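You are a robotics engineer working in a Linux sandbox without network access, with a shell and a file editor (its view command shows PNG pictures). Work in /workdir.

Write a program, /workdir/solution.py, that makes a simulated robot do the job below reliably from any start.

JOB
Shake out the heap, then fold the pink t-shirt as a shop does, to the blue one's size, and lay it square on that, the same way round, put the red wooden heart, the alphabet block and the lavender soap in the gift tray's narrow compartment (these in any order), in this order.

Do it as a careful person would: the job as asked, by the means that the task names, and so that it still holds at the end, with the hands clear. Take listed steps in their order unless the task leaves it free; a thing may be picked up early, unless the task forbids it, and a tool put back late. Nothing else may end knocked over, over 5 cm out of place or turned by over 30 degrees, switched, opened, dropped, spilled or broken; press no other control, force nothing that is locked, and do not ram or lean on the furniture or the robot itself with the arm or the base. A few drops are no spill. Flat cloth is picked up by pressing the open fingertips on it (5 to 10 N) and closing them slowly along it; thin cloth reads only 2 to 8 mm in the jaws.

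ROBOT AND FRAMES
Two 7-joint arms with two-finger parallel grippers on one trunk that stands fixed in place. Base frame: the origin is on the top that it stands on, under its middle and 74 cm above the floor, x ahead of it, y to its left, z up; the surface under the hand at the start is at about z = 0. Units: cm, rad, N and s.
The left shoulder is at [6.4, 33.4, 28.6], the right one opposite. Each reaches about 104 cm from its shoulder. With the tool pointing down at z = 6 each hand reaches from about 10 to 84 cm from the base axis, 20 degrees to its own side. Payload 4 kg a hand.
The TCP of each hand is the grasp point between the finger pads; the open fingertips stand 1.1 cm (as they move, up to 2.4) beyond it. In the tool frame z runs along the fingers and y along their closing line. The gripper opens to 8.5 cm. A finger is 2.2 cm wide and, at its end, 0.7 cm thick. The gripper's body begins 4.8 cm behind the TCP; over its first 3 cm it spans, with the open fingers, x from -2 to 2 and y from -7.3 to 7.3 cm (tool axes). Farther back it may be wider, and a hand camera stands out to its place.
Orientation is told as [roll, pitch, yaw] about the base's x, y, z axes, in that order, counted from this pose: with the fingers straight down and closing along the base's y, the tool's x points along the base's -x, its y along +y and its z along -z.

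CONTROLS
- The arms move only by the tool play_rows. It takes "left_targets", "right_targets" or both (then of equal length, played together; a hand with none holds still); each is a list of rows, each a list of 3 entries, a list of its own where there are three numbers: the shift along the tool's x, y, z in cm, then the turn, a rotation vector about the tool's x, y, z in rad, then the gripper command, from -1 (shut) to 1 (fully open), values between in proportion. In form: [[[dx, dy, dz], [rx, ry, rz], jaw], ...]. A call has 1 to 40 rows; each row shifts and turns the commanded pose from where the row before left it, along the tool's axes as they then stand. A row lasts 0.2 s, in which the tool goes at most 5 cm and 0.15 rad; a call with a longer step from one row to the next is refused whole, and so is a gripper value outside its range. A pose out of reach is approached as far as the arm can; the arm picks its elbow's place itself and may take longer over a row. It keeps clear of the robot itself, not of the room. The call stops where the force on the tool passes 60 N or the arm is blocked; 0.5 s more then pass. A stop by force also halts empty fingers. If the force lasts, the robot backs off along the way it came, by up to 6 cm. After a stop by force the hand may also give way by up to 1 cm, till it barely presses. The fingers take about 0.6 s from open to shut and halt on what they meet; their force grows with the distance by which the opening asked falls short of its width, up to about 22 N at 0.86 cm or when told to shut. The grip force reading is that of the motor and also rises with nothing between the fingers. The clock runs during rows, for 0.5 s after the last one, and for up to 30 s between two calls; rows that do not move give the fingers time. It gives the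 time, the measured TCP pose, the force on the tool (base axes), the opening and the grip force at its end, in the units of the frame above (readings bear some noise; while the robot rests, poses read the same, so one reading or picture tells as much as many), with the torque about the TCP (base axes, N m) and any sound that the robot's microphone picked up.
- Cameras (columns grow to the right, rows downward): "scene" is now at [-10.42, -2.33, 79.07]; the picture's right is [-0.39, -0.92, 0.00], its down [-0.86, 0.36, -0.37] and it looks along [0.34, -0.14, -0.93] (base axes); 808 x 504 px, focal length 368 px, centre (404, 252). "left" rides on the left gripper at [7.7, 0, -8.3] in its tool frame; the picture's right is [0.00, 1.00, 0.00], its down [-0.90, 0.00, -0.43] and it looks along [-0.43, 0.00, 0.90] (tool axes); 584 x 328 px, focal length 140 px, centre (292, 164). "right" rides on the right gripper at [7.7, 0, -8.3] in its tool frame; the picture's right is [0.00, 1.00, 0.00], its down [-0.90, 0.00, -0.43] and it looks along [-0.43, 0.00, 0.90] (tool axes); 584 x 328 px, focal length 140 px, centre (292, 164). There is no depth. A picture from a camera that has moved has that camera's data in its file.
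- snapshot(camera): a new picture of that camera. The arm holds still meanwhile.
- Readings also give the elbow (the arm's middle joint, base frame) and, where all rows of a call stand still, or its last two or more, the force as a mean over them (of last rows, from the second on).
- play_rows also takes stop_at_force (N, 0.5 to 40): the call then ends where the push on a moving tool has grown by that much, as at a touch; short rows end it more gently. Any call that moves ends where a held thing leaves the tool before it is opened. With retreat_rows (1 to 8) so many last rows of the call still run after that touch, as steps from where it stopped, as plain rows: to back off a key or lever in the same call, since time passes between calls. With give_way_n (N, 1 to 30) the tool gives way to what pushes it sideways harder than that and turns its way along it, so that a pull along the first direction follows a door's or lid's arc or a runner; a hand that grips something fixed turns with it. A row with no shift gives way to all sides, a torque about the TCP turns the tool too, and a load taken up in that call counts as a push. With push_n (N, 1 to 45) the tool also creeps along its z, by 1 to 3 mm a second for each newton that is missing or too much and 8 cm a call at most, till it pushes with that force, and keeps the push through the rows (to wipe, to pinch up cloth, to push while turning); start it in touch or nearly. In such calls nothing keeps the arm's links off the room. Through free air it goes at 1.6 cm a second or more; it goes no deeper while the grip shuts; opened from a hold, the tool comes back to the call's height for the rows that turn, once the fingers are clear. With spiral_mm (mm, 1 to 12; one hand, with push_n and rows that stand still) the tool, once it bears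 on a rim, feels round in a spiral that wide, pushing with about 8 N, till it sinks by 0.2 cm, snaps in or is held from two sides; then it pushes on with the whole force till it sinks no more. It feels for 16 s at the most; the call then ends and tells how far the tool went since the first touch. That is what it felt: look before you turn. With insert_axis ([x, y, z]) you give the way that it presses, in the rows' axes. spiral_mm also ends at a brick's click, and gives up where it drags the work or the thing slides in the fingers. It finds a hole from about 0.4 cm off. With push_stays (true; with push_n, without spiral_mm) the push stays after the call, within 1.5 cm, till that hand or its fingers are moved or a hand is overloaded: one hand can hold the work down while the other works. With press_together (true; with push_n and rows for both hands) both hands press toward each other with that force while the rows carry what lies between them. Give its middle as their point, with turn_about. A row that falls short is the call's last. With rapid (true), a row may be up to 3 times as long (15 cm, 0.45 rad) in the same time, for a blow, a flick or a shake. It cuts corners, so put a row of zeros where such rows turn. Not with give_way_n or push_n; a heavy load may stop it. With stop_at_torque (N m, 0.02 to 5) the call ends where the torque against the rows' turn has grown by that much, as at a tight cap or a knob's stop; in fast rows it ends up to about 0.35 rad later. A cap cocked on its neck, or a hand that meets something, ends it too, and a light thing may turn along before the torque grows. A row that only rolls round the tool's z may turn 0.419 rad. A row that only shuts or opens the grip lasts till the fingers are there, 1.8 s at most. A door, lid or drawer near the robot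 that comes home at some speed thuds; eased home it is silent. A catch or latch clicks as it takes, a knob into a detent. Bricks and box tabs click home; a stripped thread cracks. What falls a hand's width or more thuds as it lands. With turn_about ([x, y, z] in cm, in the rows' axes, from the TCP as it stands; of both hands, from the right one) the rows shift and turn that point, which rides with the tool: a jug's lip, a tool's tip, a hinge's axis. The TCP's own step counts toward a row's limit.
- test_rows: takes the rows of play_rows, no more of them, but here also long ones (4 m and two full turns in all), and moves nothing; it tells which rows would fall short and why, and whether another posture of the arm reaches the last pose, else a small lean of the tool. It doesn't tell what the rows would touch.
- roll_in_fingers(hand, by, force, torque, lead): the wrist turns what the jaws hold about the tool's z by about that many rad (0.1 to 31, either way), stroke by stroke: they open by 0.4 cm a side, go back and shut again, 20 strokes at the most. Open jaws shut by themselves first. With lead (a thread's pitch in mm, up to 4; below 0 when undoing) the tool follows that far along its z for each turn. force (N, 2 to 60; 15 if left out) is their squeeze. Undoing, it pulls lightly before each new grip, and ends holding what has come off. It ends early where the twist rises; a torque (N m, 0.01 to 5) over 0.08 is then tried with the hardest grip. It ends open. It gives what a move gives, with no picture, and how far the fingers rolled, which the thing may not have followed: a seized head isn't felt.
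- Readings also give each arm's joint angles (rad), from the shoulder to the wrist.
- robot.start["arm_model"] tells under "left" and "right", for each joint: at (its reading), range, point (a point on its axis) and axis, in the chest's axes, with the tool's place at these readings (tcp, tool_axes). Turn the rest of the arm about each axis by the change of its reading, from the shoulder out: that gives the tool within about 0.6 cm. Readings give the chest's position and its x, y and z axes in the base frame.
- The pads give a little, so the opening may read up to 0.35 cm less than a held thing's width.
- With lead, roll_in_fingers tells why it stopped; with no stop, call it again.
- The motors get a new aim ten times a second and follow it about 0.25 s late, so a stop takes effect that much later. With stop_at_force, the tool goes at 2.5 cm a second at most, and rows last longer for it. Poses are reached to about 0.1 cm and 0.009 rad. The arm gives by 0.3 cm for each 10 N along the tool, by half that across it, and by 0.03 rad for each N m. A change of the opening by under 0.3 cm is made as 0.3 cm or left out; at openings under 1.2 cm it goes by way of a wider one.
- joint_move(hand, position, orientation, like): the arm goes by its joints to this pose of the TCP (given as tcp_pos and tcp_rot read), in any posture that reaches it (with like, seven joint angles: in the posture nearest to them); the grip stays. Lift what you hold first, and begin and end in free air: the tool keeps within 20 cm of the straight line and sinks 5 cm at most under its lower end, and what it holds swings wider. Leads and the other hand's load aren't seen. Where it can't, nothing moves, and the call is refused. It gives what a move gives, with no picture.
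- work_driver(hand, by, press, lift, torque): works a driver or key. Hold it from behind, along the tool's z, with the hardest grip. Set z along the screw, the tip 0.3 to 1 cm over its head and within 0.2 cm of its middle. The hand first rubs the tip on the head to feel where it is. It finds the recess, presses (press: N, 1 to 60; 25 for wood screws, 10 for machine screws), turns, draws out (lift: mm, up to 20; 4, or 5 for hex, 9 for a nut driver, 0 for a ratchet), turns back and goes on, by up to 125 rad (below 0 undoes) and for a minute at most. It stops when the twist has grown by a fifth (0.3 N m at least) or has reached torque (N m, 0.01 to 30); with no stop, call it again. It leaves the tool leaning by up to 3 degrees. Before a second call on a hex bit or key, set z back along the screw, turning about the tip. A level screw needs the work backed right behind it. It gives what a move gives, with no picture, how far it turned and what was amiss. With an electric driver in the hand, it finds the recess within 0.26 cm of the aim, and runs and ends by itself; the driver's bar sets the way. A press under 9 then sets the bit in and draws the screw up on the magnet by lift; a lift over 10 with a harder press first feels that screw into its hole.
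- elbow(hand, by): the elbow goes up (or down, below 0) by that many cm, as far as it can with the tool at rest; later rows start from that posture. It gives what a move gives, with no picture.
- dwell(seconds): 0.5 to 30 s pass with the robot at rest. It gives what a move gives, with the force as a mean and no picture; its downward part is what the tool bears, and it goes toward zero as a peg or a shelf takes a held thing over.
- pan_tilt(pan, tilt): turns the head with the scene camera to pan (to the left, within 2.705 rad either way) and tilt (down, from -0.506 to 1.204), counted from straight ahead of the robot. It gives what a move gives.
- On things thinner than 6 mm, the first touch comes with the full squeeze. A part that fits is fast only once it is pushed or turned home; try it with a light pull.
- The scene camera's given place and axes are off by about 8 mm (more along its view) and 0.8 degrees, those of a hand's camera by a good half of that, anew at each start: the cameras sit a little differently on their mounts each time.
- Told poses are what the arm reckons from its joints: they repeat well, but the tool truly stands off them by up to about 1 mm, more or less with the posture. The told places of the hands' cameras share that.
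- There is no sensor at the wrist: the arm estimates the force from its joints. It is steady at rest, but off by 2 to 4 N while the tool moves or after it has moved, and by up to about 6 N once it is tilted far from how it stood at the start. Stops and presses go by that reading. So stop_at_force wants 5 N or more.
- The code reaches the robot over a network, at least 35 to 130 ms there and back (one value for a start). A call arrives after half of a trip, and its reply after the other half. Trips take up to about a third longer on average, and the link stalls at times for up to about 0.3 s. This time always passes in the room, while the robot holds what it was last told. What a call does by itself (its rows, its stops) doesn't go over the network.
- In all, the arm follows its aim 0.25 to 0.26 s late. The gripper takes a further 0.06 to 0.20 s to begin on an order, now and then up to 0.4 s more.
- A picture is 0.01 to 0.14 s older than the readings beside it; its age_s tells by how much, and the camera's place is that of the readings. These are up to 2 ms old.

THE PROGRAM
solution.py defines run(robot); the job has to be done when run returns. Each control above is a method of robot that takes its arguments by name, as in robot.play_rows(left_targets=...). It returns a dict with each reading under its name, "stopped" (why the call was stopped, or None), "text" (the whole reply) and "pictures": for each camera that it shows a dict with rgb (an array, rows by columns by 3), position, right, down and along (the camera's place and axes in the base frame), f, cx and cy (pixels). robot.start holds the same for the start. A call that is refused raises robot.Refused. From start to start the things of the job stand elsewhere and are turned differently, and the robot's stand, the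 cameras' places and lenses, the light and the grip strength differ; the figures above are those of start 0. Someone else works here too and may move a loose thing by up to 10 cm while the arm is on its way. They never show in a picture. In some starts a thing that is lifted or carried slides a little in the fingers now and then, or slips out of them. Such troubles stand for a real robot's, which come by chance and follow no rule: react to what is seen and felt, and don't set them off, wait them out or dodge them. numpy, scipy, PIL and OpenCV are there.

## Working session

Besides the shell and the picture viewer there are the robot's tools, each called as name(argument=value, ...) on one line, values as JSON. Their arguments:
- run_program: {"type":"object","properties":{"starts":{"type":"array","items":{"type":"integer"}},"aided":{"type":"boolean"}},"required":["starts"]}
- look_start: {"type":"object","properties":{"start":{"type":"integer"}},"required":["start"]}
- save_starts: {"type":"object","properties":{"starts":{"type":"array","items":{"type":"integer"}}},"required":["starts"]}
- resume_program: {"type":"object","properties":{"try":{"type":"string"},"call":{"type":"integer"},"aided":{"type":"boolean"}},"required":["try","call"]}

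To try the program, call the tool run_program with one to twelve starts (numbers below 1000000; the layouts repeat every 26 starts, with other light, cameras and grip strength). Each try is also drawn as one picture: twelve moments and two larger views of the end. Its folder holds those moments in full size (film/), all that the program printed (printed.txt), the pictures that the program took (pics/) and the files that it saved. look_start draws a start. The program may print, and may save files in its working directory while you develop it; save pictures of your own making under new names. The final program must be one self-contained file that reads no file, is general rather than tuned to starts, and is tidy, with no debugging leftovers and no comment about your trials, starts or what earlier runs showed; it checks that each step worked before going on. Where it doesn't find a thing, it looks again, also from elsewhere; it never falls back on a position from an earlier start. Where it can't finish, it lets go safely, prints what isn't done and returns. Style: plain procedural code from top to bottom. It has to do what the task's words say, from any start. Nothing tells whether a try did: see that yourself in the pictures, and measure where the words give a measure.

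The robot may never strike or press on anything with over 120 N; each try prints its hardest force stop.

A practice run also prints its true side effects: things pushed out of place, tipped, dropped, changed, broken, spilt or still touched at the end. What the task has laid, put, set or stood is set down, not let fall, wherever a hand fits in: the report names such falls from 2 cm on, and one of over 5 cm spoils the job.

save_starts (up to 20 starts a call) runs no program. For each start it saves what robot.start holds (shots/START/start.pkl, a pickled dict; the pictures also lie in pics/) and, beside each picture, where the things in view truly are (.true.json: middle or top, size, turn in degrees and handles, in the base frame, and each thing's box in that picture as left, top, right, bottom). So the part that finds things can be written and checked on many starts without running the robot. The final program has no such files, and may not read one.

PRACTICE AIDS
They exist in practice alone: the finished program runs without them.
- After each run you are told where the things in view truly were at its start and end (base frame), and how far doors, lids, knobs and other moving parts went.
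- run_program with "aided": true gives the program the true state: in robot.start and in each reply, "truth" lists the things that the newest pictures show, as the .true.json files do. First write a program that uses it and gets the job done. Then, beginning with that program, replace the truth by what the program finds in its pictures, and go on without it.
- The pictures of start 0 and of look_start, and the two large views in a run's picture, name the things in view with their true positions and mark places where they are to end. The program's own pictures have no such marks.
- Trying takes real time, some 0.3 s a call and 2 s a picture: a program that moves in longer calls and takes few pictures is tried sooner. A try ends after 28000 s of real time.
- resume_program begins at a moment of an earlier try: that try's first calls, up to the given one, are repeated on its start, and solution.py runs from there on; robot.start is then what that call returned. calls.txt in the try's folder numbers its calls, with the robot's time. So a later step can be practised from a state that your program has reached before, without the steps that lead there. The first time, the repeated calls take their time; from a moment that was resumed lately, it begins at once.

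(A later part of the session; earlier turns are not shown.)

View /workdir/out/sheet0.png

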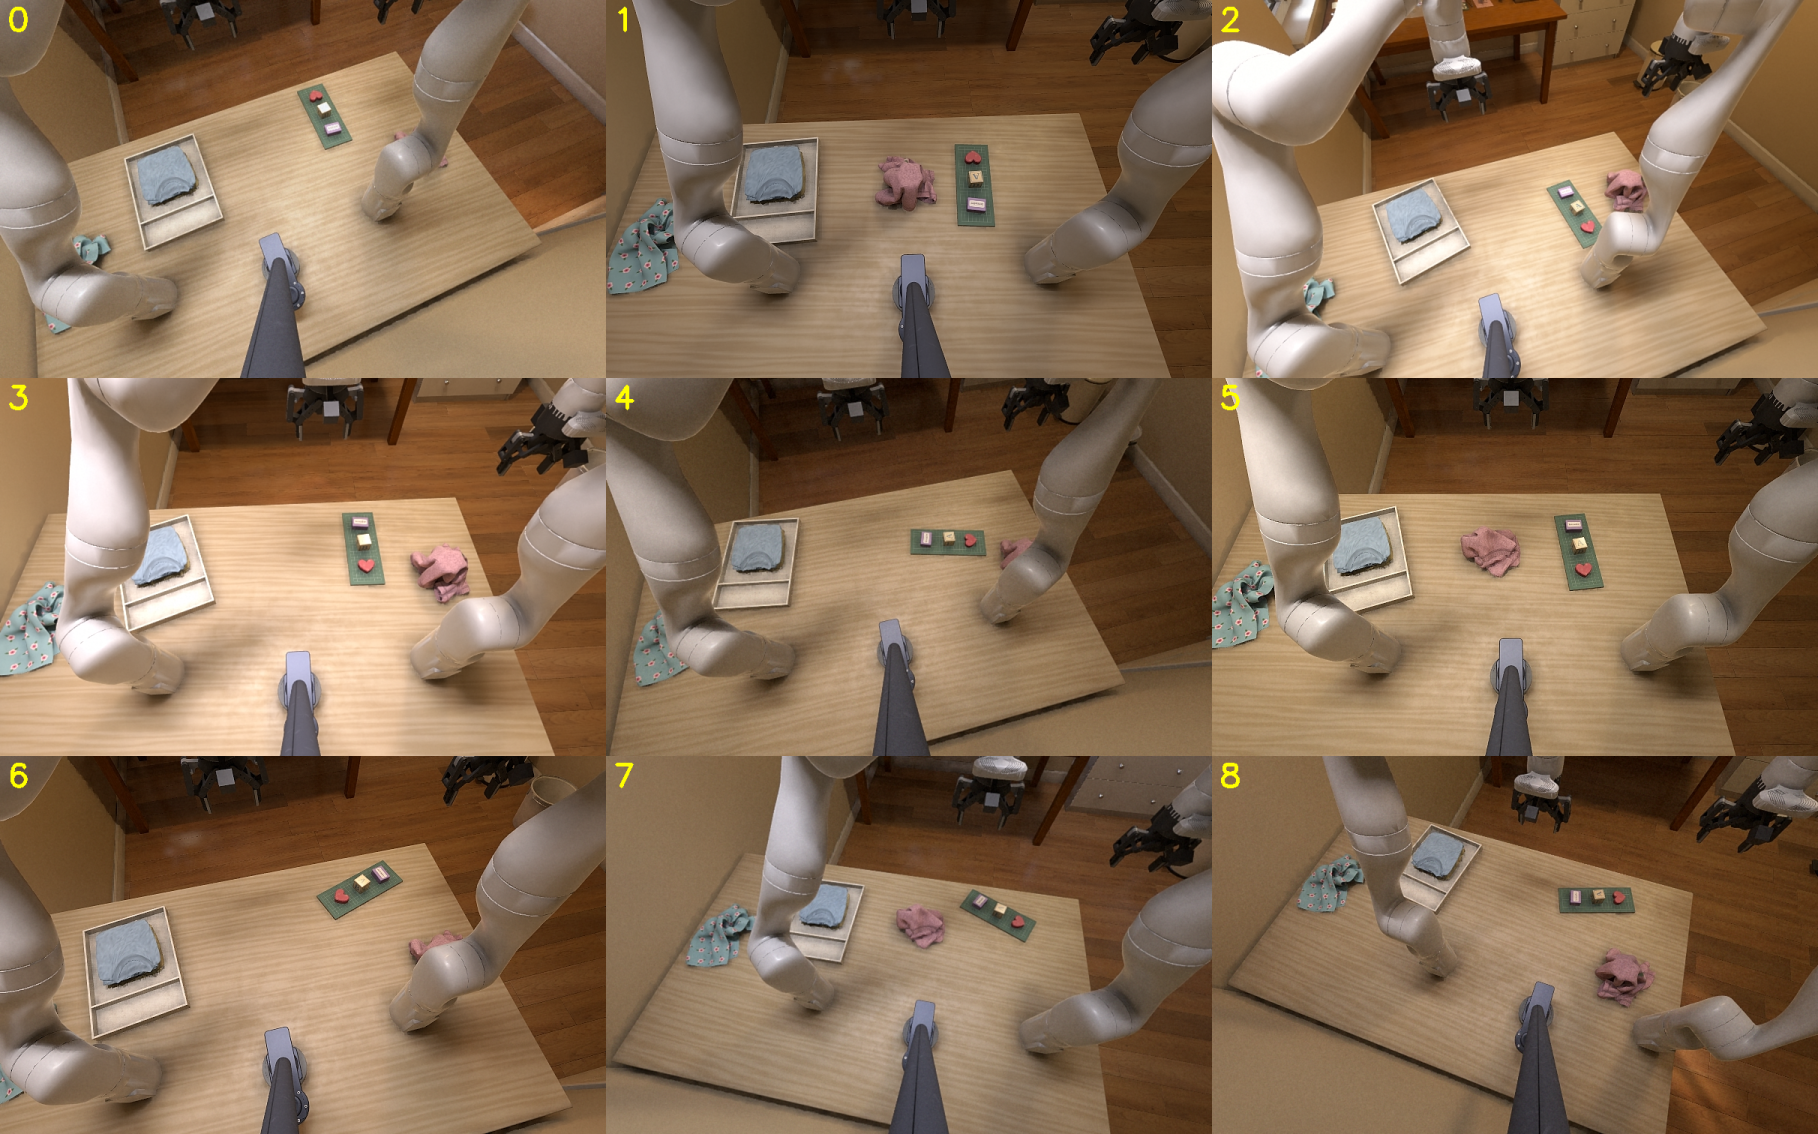

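View /workdir/out/sheet1.png

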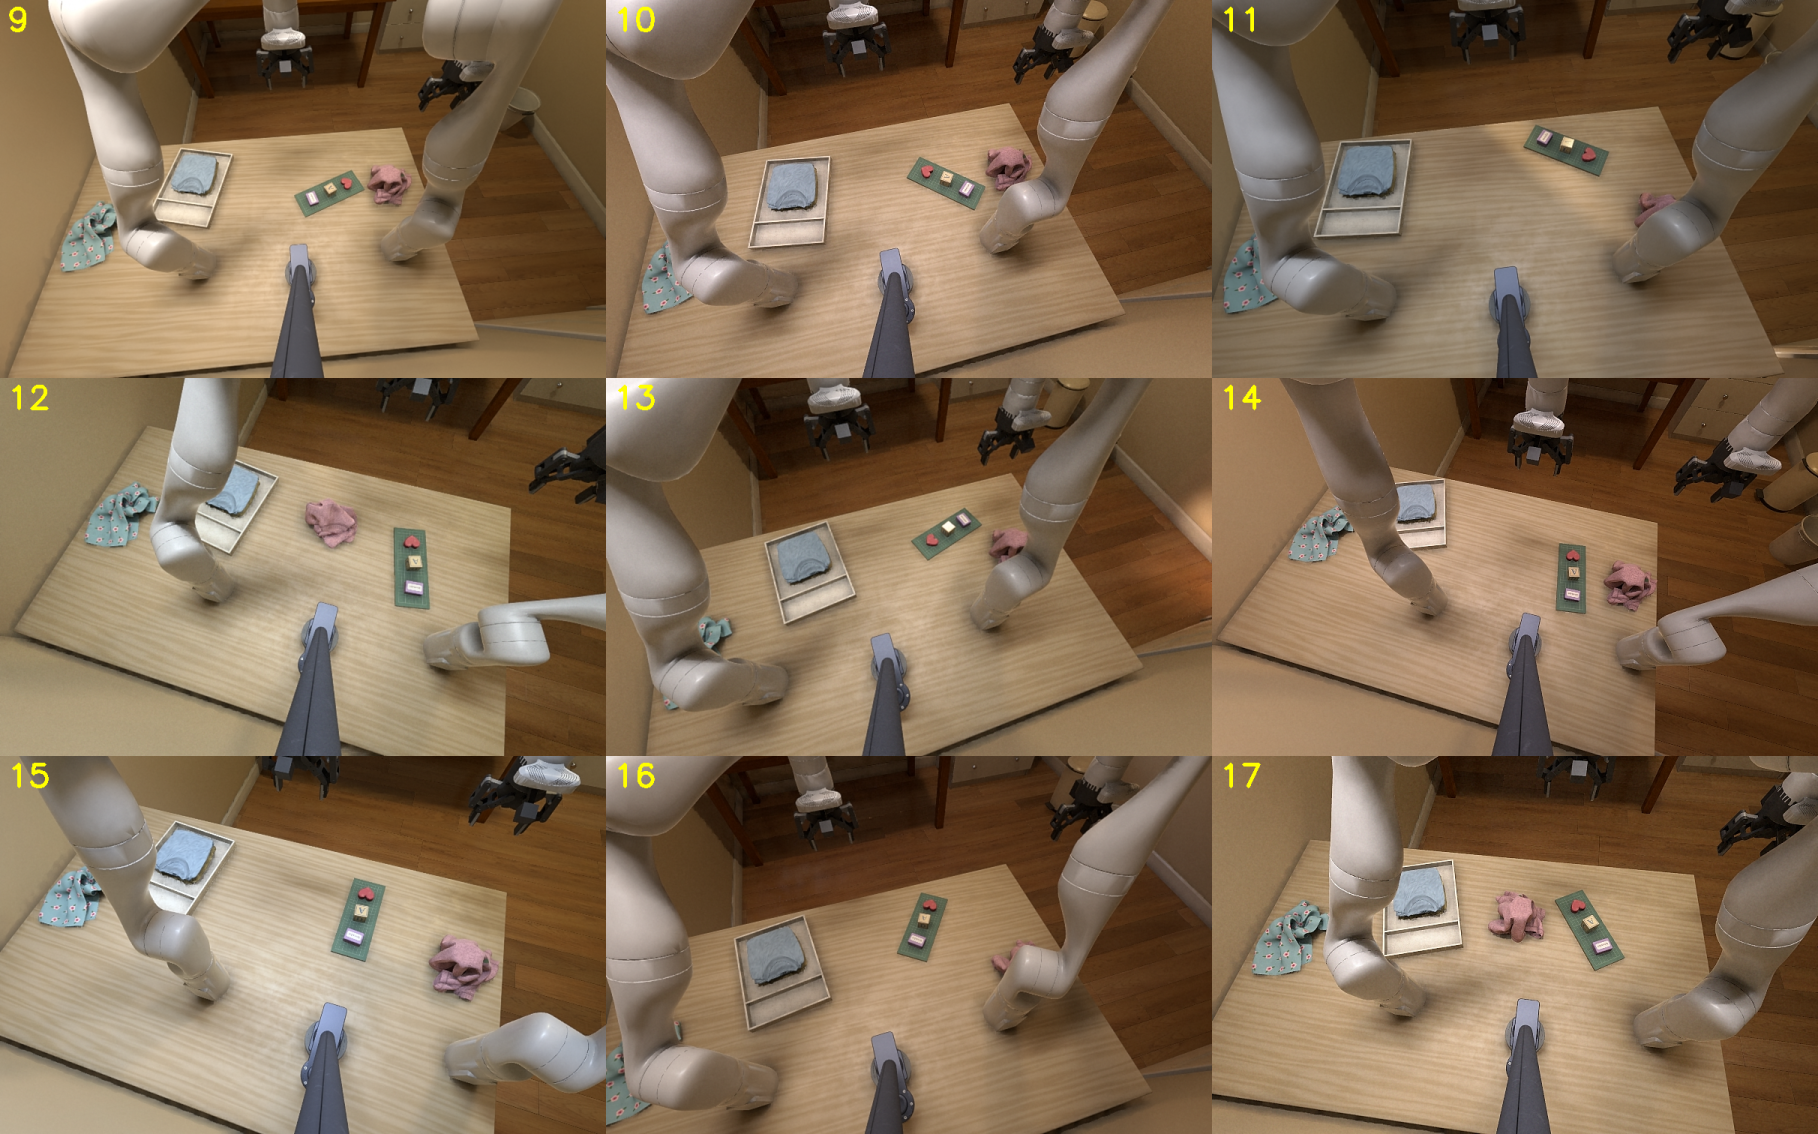

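View /workdir/out/sheet2.png

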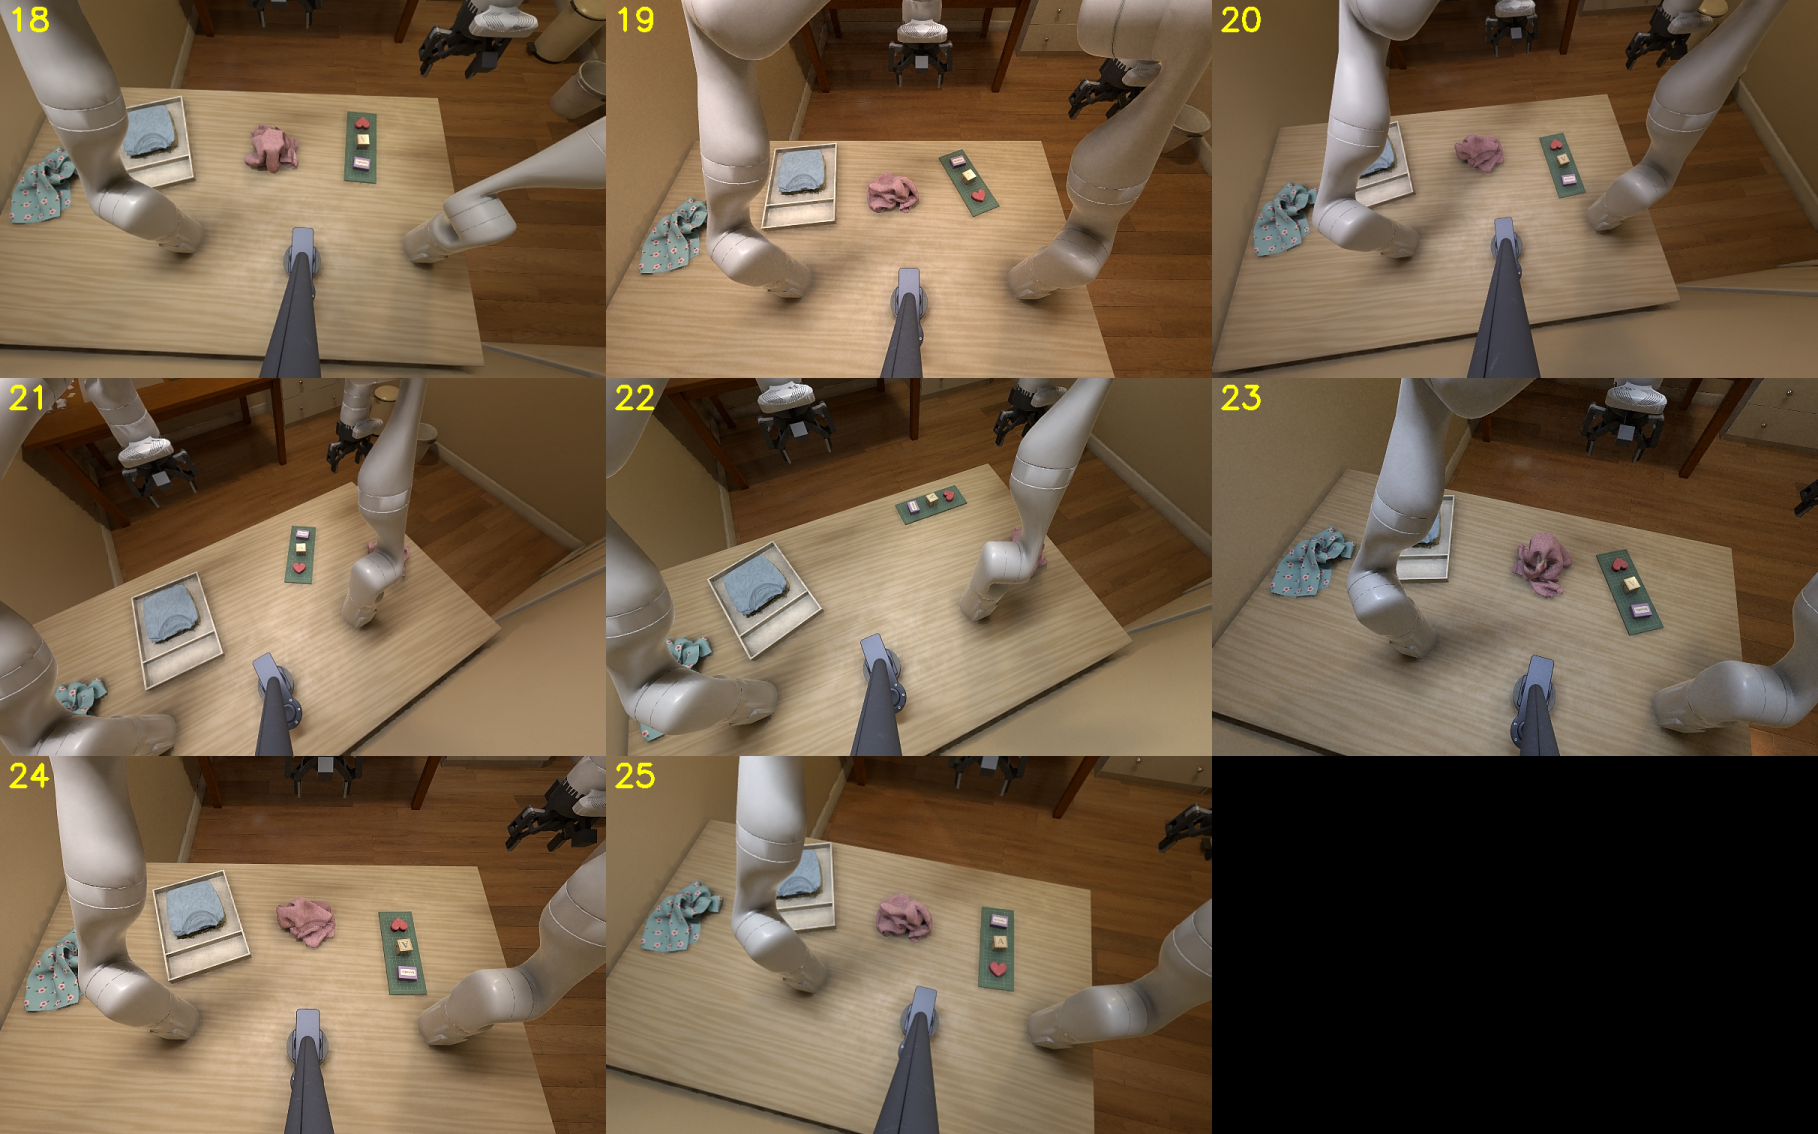

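```bash
cd /workdir; cat > tools/base.py <<'E'
import time, json, pickle
import numpy as np, cv2
from scipy.spatial.transform import Rotation as Rot
R0=np.diag([-1.,1,-1])
def rmat(rpy): return Rot.from_euler('xyz',rpy).as_matrix()@R0
def rpy_of(R): return Rot.from_matrix(R@R0).as_euler('xyz')
def down(yaw=0.,pitch=0.,roll=0.): return rmat([roll,pitch,yaw])
S={}
def init(robot):
    S['robot']=robot; S['r']=robot.start; S['n']=0
    S['jaw']={h:(1.0 if robot.start[h+'_opening']>8 else -1 if robot.start[h+'_opening']<1.5 else robot.start[h+'_opening']/4.25-1) for h in ('left','right')}
def call(name,**kw):
    t=time.time()
    r=getattr(S['robot'],name)(**kw); S['n']+=1
    if 'left_tcp_pos' in r: S['r']=r
    S['dt']=time.time()-t
    return r
def pose(h): return np.array(S['r'][h+'_tcp_pos']),rmat(S['r'][h+'_tcp_rot'])
def show(tag=''):
    r=S['r']
    print(f"[{S['n']}] {tag} t={r['clock']} real={S.get('dt',0):.1f} stop={r['stopped']}")
    for h in ('left','right'): print('     ',h,r[h+'_tcp_pos'],r[h+'_tcp_rot'],'F',r[h+'_contact_force'],'open',r[h+'_opening'],r[h+'_gripper_force'],'J',r[h+'_joint angles'])
def truth(name='pink'):
    for t in S['r'].get('truth',[]) or []:
        if name in t['name']: return t
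def snap(c): return call('snapshot',camera=c)['pictures'][c]
def play(paths,step=4.5,turn=0.14,**kw):
    """paths: hand -> list of (pos,R,jaw[,nrows]); None keeps"""
    n=len(next(iter(paths.values())))
    cur={h:pose(h) for h in paths}; rows={h:[] for h in paths}
    for i in range(n):
        k=1; tg={}
        for h in paths:
            w=paths[h][i]; p0,Ra=cur[h]
            p=p0 if w[0] is None else np.array(w[0],float); R=Ra if w[1] is None else w[1]
            rv=Rot.from_matrix(Ra.T@R).as_rotvec()
            k=max(k,int(np.ceil(np.linalg.norm(p-p0)/step)),int(np.ceil(np.linalg.norm(rv)/turn)),w[3] if len(w)>3 else 1)
            tg[h]=(p,R,rv,S['jaw'][h] if w[2] is None else w[2])
        for h in paths:
            p,R,rv,j=tg[h]; p0,Ra=cur[h]; j0=S['jaw'][h]
            for a in range(k):
                Rc=Ra@Rot.from_rotvec(rv*a/k).as_matrix()
                rows[h].append([(Rc.T@(p-p0)/k).tolist(),(rv/k).tolist(),float(j0+(j-j0)*(a+1)/k)])
            cur[h]=(p,R); S['jaw'][h]=j
    m=len(next(iter(rows.values())))
    for a in range(0,m,40):
        r=call('play_rows',**{h+'_targets':rows[h][a:a+40] for h in rows},**kw)
        if r['stopped']: break
    return r
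def go(h,p=None,R=None,jaw=None,n=1,**kw): return play({h:[(p,R,jaw,n)]},**kw)
def go2(pl,pr,Rl=None,Rr=None,jl=None,jr=None,n=1,**kw): return play({'left':[(pl,Rl,jl,n)],'right':[(pr,Rr,jr,n)]},**kw)
E
cat > tools/e1.py <<'E'
def run(robot):
    import os; print(os.getcwd(), os.listdir('.'))
    init(robot); print(robot.start.get('truth'))
    r=go2([40,35,35],[38,-40,35]); show('park'); print(r['text'], r['pictures'].keys())
    call('pan_tilt',pan=0,tilt=1.1); show('pan'); print(S['r']['pictures'].keys())
    snap('scene'); show('snap'); print(truth())
    go('right',[30,0,20],down()); show()
    snap('right')
    go('right',[29.6,0.7,5]); show()
    go('right',jaw=-1); show('closed')
    go('right',[35,0,45]); show('lifted')
    snap('scene'); print(truth()); snap('left'); snap('right')
    go('left',[35,35,22],down(roll=-1.2,yaw=0)); show('side')
    snap('left');print(truth())
    for k in range(1):
        play({'right':[([35,0,55],None,None),(None,None,None),([35,0,42],None,None),(None,None,None)]*3},step=14,rapid=True); show('shake')
    snap('left');snap('scene');print(truth())
E
cat tools/base.py tools/e1.py > solution.py
```

```text
(no output)
```

run_program(starts=[1], aided=true)

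```text
start 1: the program ran to its end; ended at 21 s after 16 calls; force stops 0; side effects: baby tee is still touched; picture: runs/004_start1/film.png
truly, at the start (base frame, cm): pink baby t-shirt middle [29.6, 0.7, 3.4], its own corners (two of the hem, then the upper outer ends) [[25.7, 5.5, 0.2], [27.4, 2.4, 0.2], [24.5, -7.3, 0.6], [38.6, 4.4, 0.1]], the middle of its top edge [33.9, -7.3, 0.8], 23% lying open; red wooden heart middle [37.5, -19.0, 1.7], turned 86.0 degrees; gift tray's narrow compartment top [17.6, 36.6, 0.5], turned 94.0 degrees; alphabet block middle [29.8, -18.4, 2.6], turned 92.0 degrees; lavender soap middle [22.2, -17.9, 1.9], turned 81.0 degrees; small green board middle [29.8, -18.4, 0.4], turned 86.0 degrees
truly, at the end (base frame, cm): pink baby t-shirt middle [33.7, 0.6, 29.5], its own corners (two of the hem, then the upper outer ends) [[28.0, 3.9, 20.2], [32.3, 1.5, 29.6], [31.5, -4.3, 23.8], [35.3, 3.7, 16.9]], the middle of its top edge [40.5, -1.4, 24.4], 15% lying open; red wooden heart middle [37.5, -19.0, 1.7], turned 86.0 degrees; gift tray's narrow compartment top [17.6, 36.6, 0.5], turned 94.0 degrees; alphabet block middle [29.8, -18.4, 2.6], turned 92.0 degrees; lavender soap middle [22.2, -17.9, 1.9], turned 81.0 degrees; folded blue baby t-shirt middle [33.7, 37.8, 3.5], turned 94.0 degrees; folded yellow baby t-shirt middle [33.1, 37.6, 1.5], turned 93.0 degrees; white gift tray middle [29.4, 37.4, 1.3], turned 94.0 degrees; small green board middle [29.8, -18.4, 0.4], turned 86.0 degrees; rose-print napkin middle [16.0, 67.3, 1.8], its own corners [[19.1, 60.5, 0.1], [28.5, 69.9, 0.3], [5.0, 70.1, 0.1], [8.5, 59.7, 0.2]], 27% lying open
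-2.985]
[6]  t=12.6 real=4.2 stop=None
      left [39.98, 34.99, 34.92] [0.0, 0.0, 0.0] F [1.8, -0.2, -0.3] open 8.52 0.1 J [-0.922, 0.157, -0.995, 1.628, 0.133, 1.428, 3.056]
      right [29.47, 0.75, 4.99] [0.0, -0.002, 0.0] F [0.8, -1.3, 0.5] open 8.52 0.2 J [1.777, 1.358, 1.658, 1.997, -1.342, 1.559, -2.915]
[7] closed t=15.4 real=16.2 stop=None
      left [39.98, 34.99, 34.92] [0.0, 0.0, 0.0] F [1.8, -0.1, -0.3] open 8.52 0.1 J [-0.922, 0.157, -0.995, 1.628, 0.133, 1.428, 3.056]
      right [29.48, 0.76, 5.04] [0.0, -0.001, -0.004] F [1.1, -1.0, 1.4] open 0.92 20.8 J [1.778, 1.356, 1.658, 1.995, -1.339, 1.559, -2.92]
[8] lifted t=17.5 real=15.5 stop=None
      left [39.98, 34.99, 34.92] [0.0, 0.0, 0.0] F [1.8, -0.1, -0.4] open 8.52 0.1 J [-0.922, 0.157, -0.995, 1.628, 0.133, 1.428, 3.056]
      right [33.66, 0.07, 35.38] [0.0, -0.002, 0.003] F [0.2, 0.5, -3.1] open 0.92 20.9 J [1.627, 0.958, 2.039, 1.4, -0.969, 2.049, -3.063]
{'name': 'pink baby t-shirt', 'centre': [33.6, 0.6, 29.2], 'corners': [[43.1, 1.2, 24.1], [33.2, 8.3, 22.1], [25.0, -2.6, 28.9], [31.5, -5.2, 24.8]], 'top_z': 39.8, 'own_corners': [[27.9, 4.0, 19.9], [32.3, 1.6, 29.3], [31.5, -4.3, 23.6], [34.5, 3.5, 16.6]], 'lies_open': 0.15, 'neck': [40.4, -1.6, 24.1]}
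[12] side t=20.2 real=14.3 stop=None
      left [35.06, 34.99, 22.0] [-1.202, -0.005, 0.002] F [-0.2, -2.0, 1.5] open 8.52 0.0 J [-1.555, 1.459, -1.562, 1.909, 0.272, 1.223, 3.06]
      right [33.66, 0.1, 35.37] [0.0, -0.002, 0.005] F [0.0, 0.2, -2.9] open 0.92 21.2 J [1.627, 0.958, 2.039, 1.4, -0.969, 2.047, -3.061]
{'name': 'pink baby t-shirt', 'centre': [33.7, 0.7, 29.2], 'corners': [[43.0, 0.2, 23.3], [34.1, 8.4, 21.7], [27.3, 4.0, 20.7], [25.6, -3.6, 29.1]], 'top_z': 39.7, 'own_corners': [[27.9, 3.9, 20.0], [32.3, 1.6, 29.3], [31.5, -4.2, 23.6], [35.3, 3.7, 16.5]], 'lies_open': 0.15, 'neck': [40.5, -1.4, 24.1]}
[14] shake t=21.1 real=4.1 stop=None
      left [35.05, 34.98, 22.02] [-1.197, -0.004, 0.0] F [0.2, -2.0, 1.1] open 8.52 0.1 J [-1.555, 1.454, -1.562, 1.909, 0.272, 1.223, 3.058]
      right [33.67, 0.01, 35.67] [0.0, -0.002, 0.005] F [0.7, 0.7, -2.1] open 0.92 20.9 J [1.625, 0.953, 2.04, 1.393, -0.965, 2.053, -3.063]
{'name': 'pink baby t-shirt', 'centre': [33.7, 0.6, 29.5], 'corners': [[43.0, 0.1, 23.6], [34.1, 8.3, 22.0], [27.4, 4.0, 21.0], [25.6, -3.6, 29.4]], 'top_z': 40.1, 'own_corners': [[28.0, 3.9, 20.3], [32.3, 1.5, 29.6], [31.5, -4.3, 23.9], [35.3, 3.6, 16.8]], 'lies_open': 0.15, 'neck': [40.5, -1.5, 24.4]}
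```

```bash
cd /workdir/runs/004_start1; ls . pics film; cat calls.txt; head -c 5000 printed.txt
```

```text
.:
calls.txt
film
film.png
pics
printed.txt
solution.py

film:
00_0s.png
01_5s.png
02_5s.png
03_10s.png
04_10s.png
05_18s.png
06_18s.png
07_18s.png
08_18s.png
09_21s.png
10_21s.png
11_21s.png

pics:
000_left.json
000_left.png
000_right.json
000_right.png
000_scene.json
000_scene.png
003_scene.json
003_scene.png
006_right.json
006_right.png
011_scene.json
011_scene.png
012_left.json
012_left.png
013_right.json
013_right.png
015_left.json
015_left.png
017_left.json
017_left.png
018_scene.json
018_scene.png
1 3.8 s play_rows
2 4.9 s pan_tilt
3 5.0 s snapshot
4 10.5 s play_rows
5 10.5 s snapshot
6 12.6 s play_rows
7 15.4 s play_rows
8 17.5 s play_rows
9 17.6 s snapshot
10 17.7 s snapshot
11 17.7 s snapshot
12 20.2 s play_rows
13 20.3 s snapshot
14 21.1 s play_rows
15 21.1 s snapshot
16 21.2 s snapshot
/workdir/runs/004_start1 ['.link', 'solution.py', 'printed.txt', 'pics']
[{'name': 'pink baby t-shirt', 'centre': [29.6, 0.7, 3.4], 'corners': [[39.1, 6.0, 1.5], [24.4, 9.0, 1.1], [23.9, -6.8, 1.9], [33.9, -7.3, 0.8]], 'top_z': 11.3, 'own_corners': [[25.7, 5.5, 0.2], [27.4, 2.4, 0.2], [24.5, -7.3, 0.6], [38.6, 4.4, 0.1]], 'lies_open': 0.23, 'neck': [33.9, -7.3, 0.8]}, {'name': 'red wooden heart', 'centre': [37.5, -19.0, 1.7], 'size': [4.7, 4.0, 1.8], 'yaw': 86.0, 'tilt': 0, 'foot_top_z': [0.8, 2.6]}, {'name': "gift tray's narrow compartment", 'top': [17.6, 36.6, 0.5], 'size': [22.0, 7.4], 'yaw': 94.0}, {'name': 'alphabet block', 'centre': [29.8, -18.4, 2.6], 'size': [3.6, 3.6, 3.6], 'yaw': 92.0, 'tilt': 0, 'foot_top_z': [0.8, 4.4]}, {'name': 'lavender soap', 'centre': [22.2, -17.9, 1.9], 'size': [5.0, 3.6, 2.2], 'yaw': 81.0, 'tilt': 0, 'foot_top_z': [0.8, 3.0]}, {'name':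 'small green board', 'centre': [29.8, -18.4, 0.4], 'size': [10.0, 26.0, 0.8], 'yaw': 86.0, 'tilt': 0, 'foot_top_z': [0.0, 0.8]}]
[1] park t=3.8 real=2.0 stop=None
      left [39.97, 35.0, 34.97] [-0.002, 0.0, 0.0] F [1.6, -0.1, -0.4] open 8.52 0.0 J [-0.925, 0.157, -0.997, 1.627, 0.131, 1.429, 3.056]
      right [38.0, -40.02, 34.91] [0.002, 0.0, 0.0] F [1.7, -0.1, -0.9] open 8.52 0.1 J [0.77, 0.03, 1.037, 1.709, -0.026, 1.419, -2.869]
clock: 3.8
left_tcp_pos: [39.97, 35.0, 34.97]
left_tcp_rot: [-0.002, 0.0, 0.0]
left_contact_force: [1.6, -0.1, -0.4]
left_moment: [0.06, 0.19, 0.02]
left_opening: 8.52
left_gripper_force: 0.0
left_joint angles: [-0.925, 0.157, -0.997, 1.627, 0.131, 1.429, 3.056]
left_elbow: [9.01, 38.3, 70.2]
right_tcp_pos: [38.0, -40.02, 34.91]
right_tcp_rot: [0.002, 0.0, 0.0]
right_contact_force: [1.7, -0.1, -0.9]
right_moment: [0.0, 0.26, -0.05]
right_opening: 8.52
right_gripper_force: 0.1
right_joint angles: [0.77, 0.03, 1.037, 1.709, -0.026, 1.419, -2.869]
right_elbow: [7.9, -32.41, 70.61]
left joints allow a turn about the tool's z of: [0.0, -6.109]
right joints allow a turn about the tool's z of: [0.175, -5.934]
chest position: [-0.01, 0.01, 28.57]
chest axes: [[1.0, 0.0, 0.0], [0.0, 1.0, 0.0], [0.0, 0.0, 1.0]]
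head pan, tilt: [-0.035, 1.124] dict_keys([])
[2] pan t=4.9 real=0.5 stop=None
      left [39.98, 35.0, 34.92] [0.0, 0.0, 0.0] F [1.9, 0.0, -0.3] open 8.52 0.1 J [-0.922, 0.157, -0.995, 1.628, 0.133, 1.428, 3.056]
      right [38.02, -40.02, 34.91] [0.0, 0.0, 0.0] F [1.7, -0.2, -1.0] open 8.52 0.0 J [0.77, 0.03, 1.037, 1.707, -0.026, 1.419, -2.869]
dict_keys([])
[3] snap t=4.9 real=0.7 stop=None
      left [39.98, 35.0, 34.92] [0.0, 0.0, 0.0] F [1.9, 0.0, -0.3] open 8.52 0.1 J [-0.922, 0.157, -0.995, 1.628, 0.133, 1.428, 3.056]
      right [38.02, -40.02, 34.91] [0.0, 0.0, 0.0] F [1.7, -0.2, -1.0] open 8.52 0.0 J [0.77, 0.03, 1.037, 1.707, -0.026, 1.419, -2.869]
{'name': 'pink baby t-shirt', 'centre': [29.6, 0.7, 3.4], 'corners': [[39.1, 6.0, 1.5], [24.4, 9.0, 1.1], [23.9, -6.8, 1.9], [33.9, -7.3, 0.8]], 'top_z': 11.3, 'own_corners': [[25.7, 5.5, 0.2], [27.4, 2.4, 0.2], [24.5, -7.3, 0.6], [38.6, 4.4, 0.1]], 'lies_open': 0.23, 'neck': [33.9, -7.3, 0.8]}
[4]  t=10.5 real=2.7 stop=None
      left [39.98, 34.99, 34.92] [0.0, 0.0, 0.0] F [1.9, 0.0, -0.1] open 8.52 0.0 J [-0.922, 0.157, -0.995, 1.628, 0.133, 1.428, 3.056]
      right [30.11, -0.07, 20.08] [0.002, -0.002, 0.0] F [0.0, -1.3, -0.5] open 8.52 0.1 J [1.785, 1.112, 1.885, 1.826, -1.044, 1.726, -2.985]
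[6]  t=12.6 real=4.2 stop=None
      left [39.98, 34.99, 34.92] [0.0, 0.0, 0.0] F [1.8, -0.2, -0.3] open 8.52 0.1 J [-0.922, 0.157, -0.995, 1.628, 0.133, 1.428, 3.056]
      right [29.47, 0.75, 4.99] [0.0, -0.002, 0.0] F [0.8, -1.3, 0.5] open 8.52 0.2 J [1.777, 1.358, 1.658, 1.997, -1.342, 1.559, -2.915]
[7] closed t=15.4 real=16.2 stop=None
      left [39.98, 34.99, 34.92] [0.0, 0.0, 0.0] F [1.8, -0.1, -0.3] open 8.52 0.1 J [-0.922, 0.157, -0.995, 1.628, 0.133, 1.428, 3.056]
      right [29.48, 0.76, 5.04] [0.0, -0.001, -0.004] F [1.1, -1.0, 1.4] open 0.92 20.8 J [1.778, 1.356, 1.658, 1.995, -1.339, 1.559, -2.92]
[8] lifted t=17.5 real=15.5 stop=None
      left [39.98, 34.99, 34.92] [0.0, 0.0, 0.0] F [1.8, -0.1, -0.4] open 8.52 0.1 J [-0.922, 0.157, -0.995, 1.628, 0.133, 1.428, 3.056]
      right [33.66, 0.07, 35.38] [0.0, -0.002, 0.003] F [0.2, 0.5, -3.1] open 0.92 20.9 J [1.627, 0.958, 2.039, 1.4, -0.969, 2.049, -3.063]
{'name': 'pink baby t-shirt', 'centre': [33.6, 0.6, 29.2], 'corners': [[43.1, 1.2, 24.1], [33.2, 8.3, 22.1], [25.0, -2.6, 28.9], [31.5, -5.2, 24.8]], 'top_z': 39.8, 'own_corners': [[27.9, 4.0, 19.9], [32.3, 1.6, 29.3], [31.5, -4.3, 23.6], [34.5, 3.5, 16.6]], 'lies_open': 0.15, 'neck': [40.4, -1.6, 24.1]}
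[12] side t=20.2 real=14.3 stop=None
      left [35.06, 34.99, 22.0] [-1.202, -0.005, 0.002] F [-0.2, -2.0, 1.5] open 8.52 0.0 J [-1.555, 1.459, -1.562, 1.909, 0.272, 1.223, 3.06]
      right [33.66, 0.1, 35.37] [0.0, -0.002, 0.005] F [0.0, 0.2, -2.9] open 0.92 21.2 J [1.627, 0.958, 2.039, 1.4, -0.969, 2.047, -3.061]
{'name': 'pink baby t-sh
```

View /workdir/runs/004_start1/film.png

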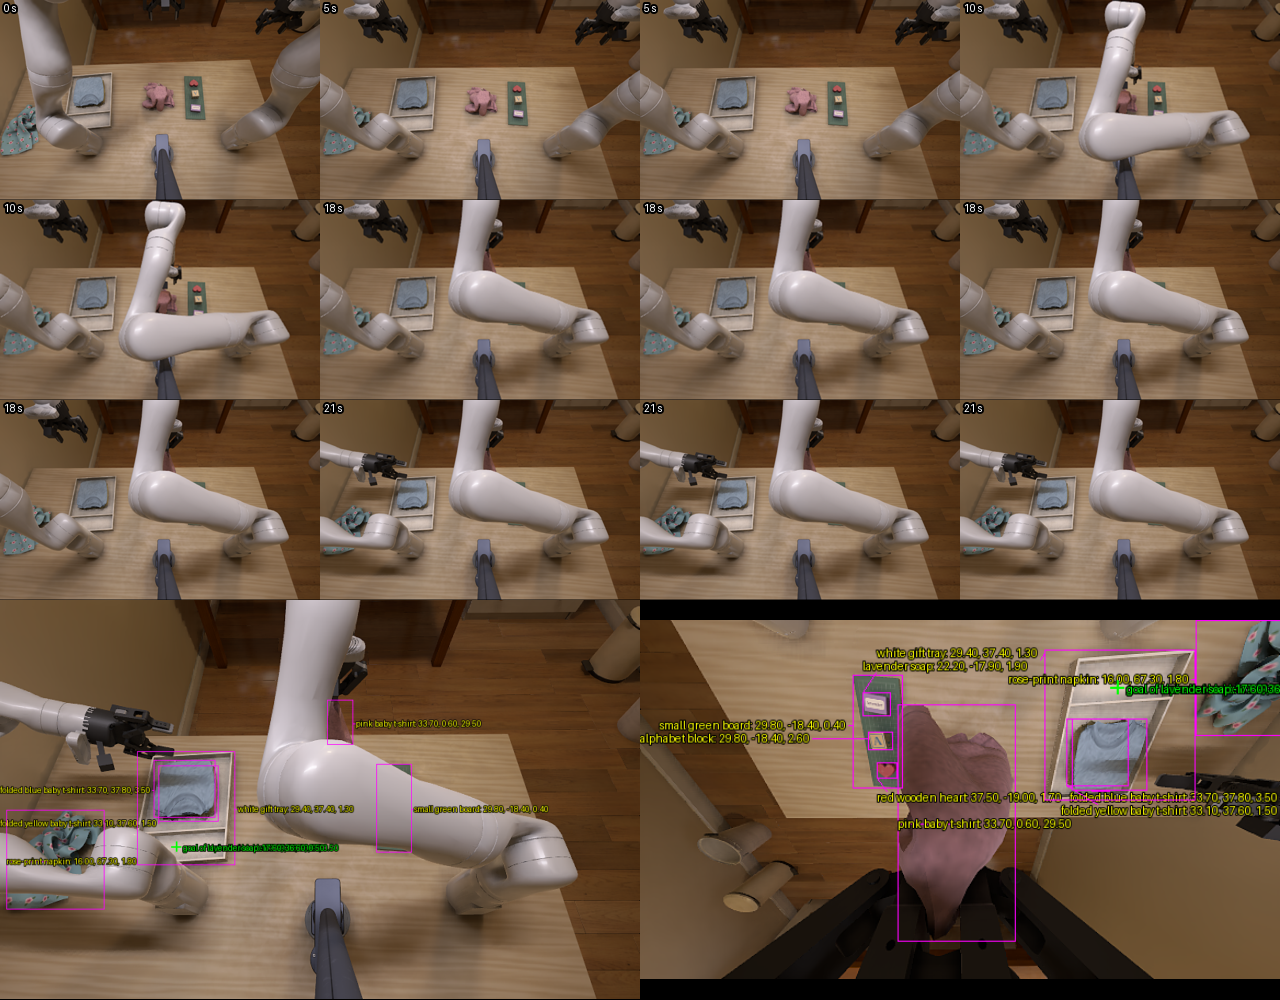

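```bash
cd /workdir; cat > tools/mont.py <<'E'
import sys,cv2,numpy as np,glob,os
# usage: mont.py out cols scale files...
out,cols,sc=sys.argv[1],int(sys.argv[2]),float(sys.argv[3]); fs=sys.argv[4:]
ims=[]
for f in fs:
    crop=None
    if '@' in f: f,c=f.split('@'); crop=list(map(int,c.split(',')))
    im=cv2.imread(f)
    if crop: im=im[crop[1]:crop[3],crop[0]:crop[2]]
    im=cv2.resize(im,None,fx=sc,fy=sc,interpolation=cv2.INTER_CUBIC if sc>1 else cv2.INTER_AREA)
    p=f.split('/'); lab=(p[-3] if p[-2] in('pics','film') else p[-2] if len(p)>1 else '')+' '+p[-1][:-4]
    cv2.putText(im,lab,(4,14),0,0.45,(0,0,0),3);cv2.putText(im,lab,(4,14),0,0.45,(0,255,255),1); ims.append(im)
H=max(i.shape[0] for i in ims);W=max(i.shape[1] for i in ims)
rows=(len(ims)+cols-1)//cols
M=np.zeros((rows*H,cols*W,3),np.uint8)
for k,i in enumerate(ims): M[k//cols*H:k//cols*H+i.shape[0],k%cols*W:k%cols*W+i.shape[1]]=i
cv2.imwrite(out,M); print(M.shape)
E
P=runs/004_start1/pics; python3 tools/mont.py out/m.png 2 3 $P/006_right.png@150,20,450,200 $P/015_left.png@150,20,450,200 $P/003_scene.png@140,170,440,350 $P/013_right.png@150,40,450,220
```

```text
(1080, 1800, 3)
```

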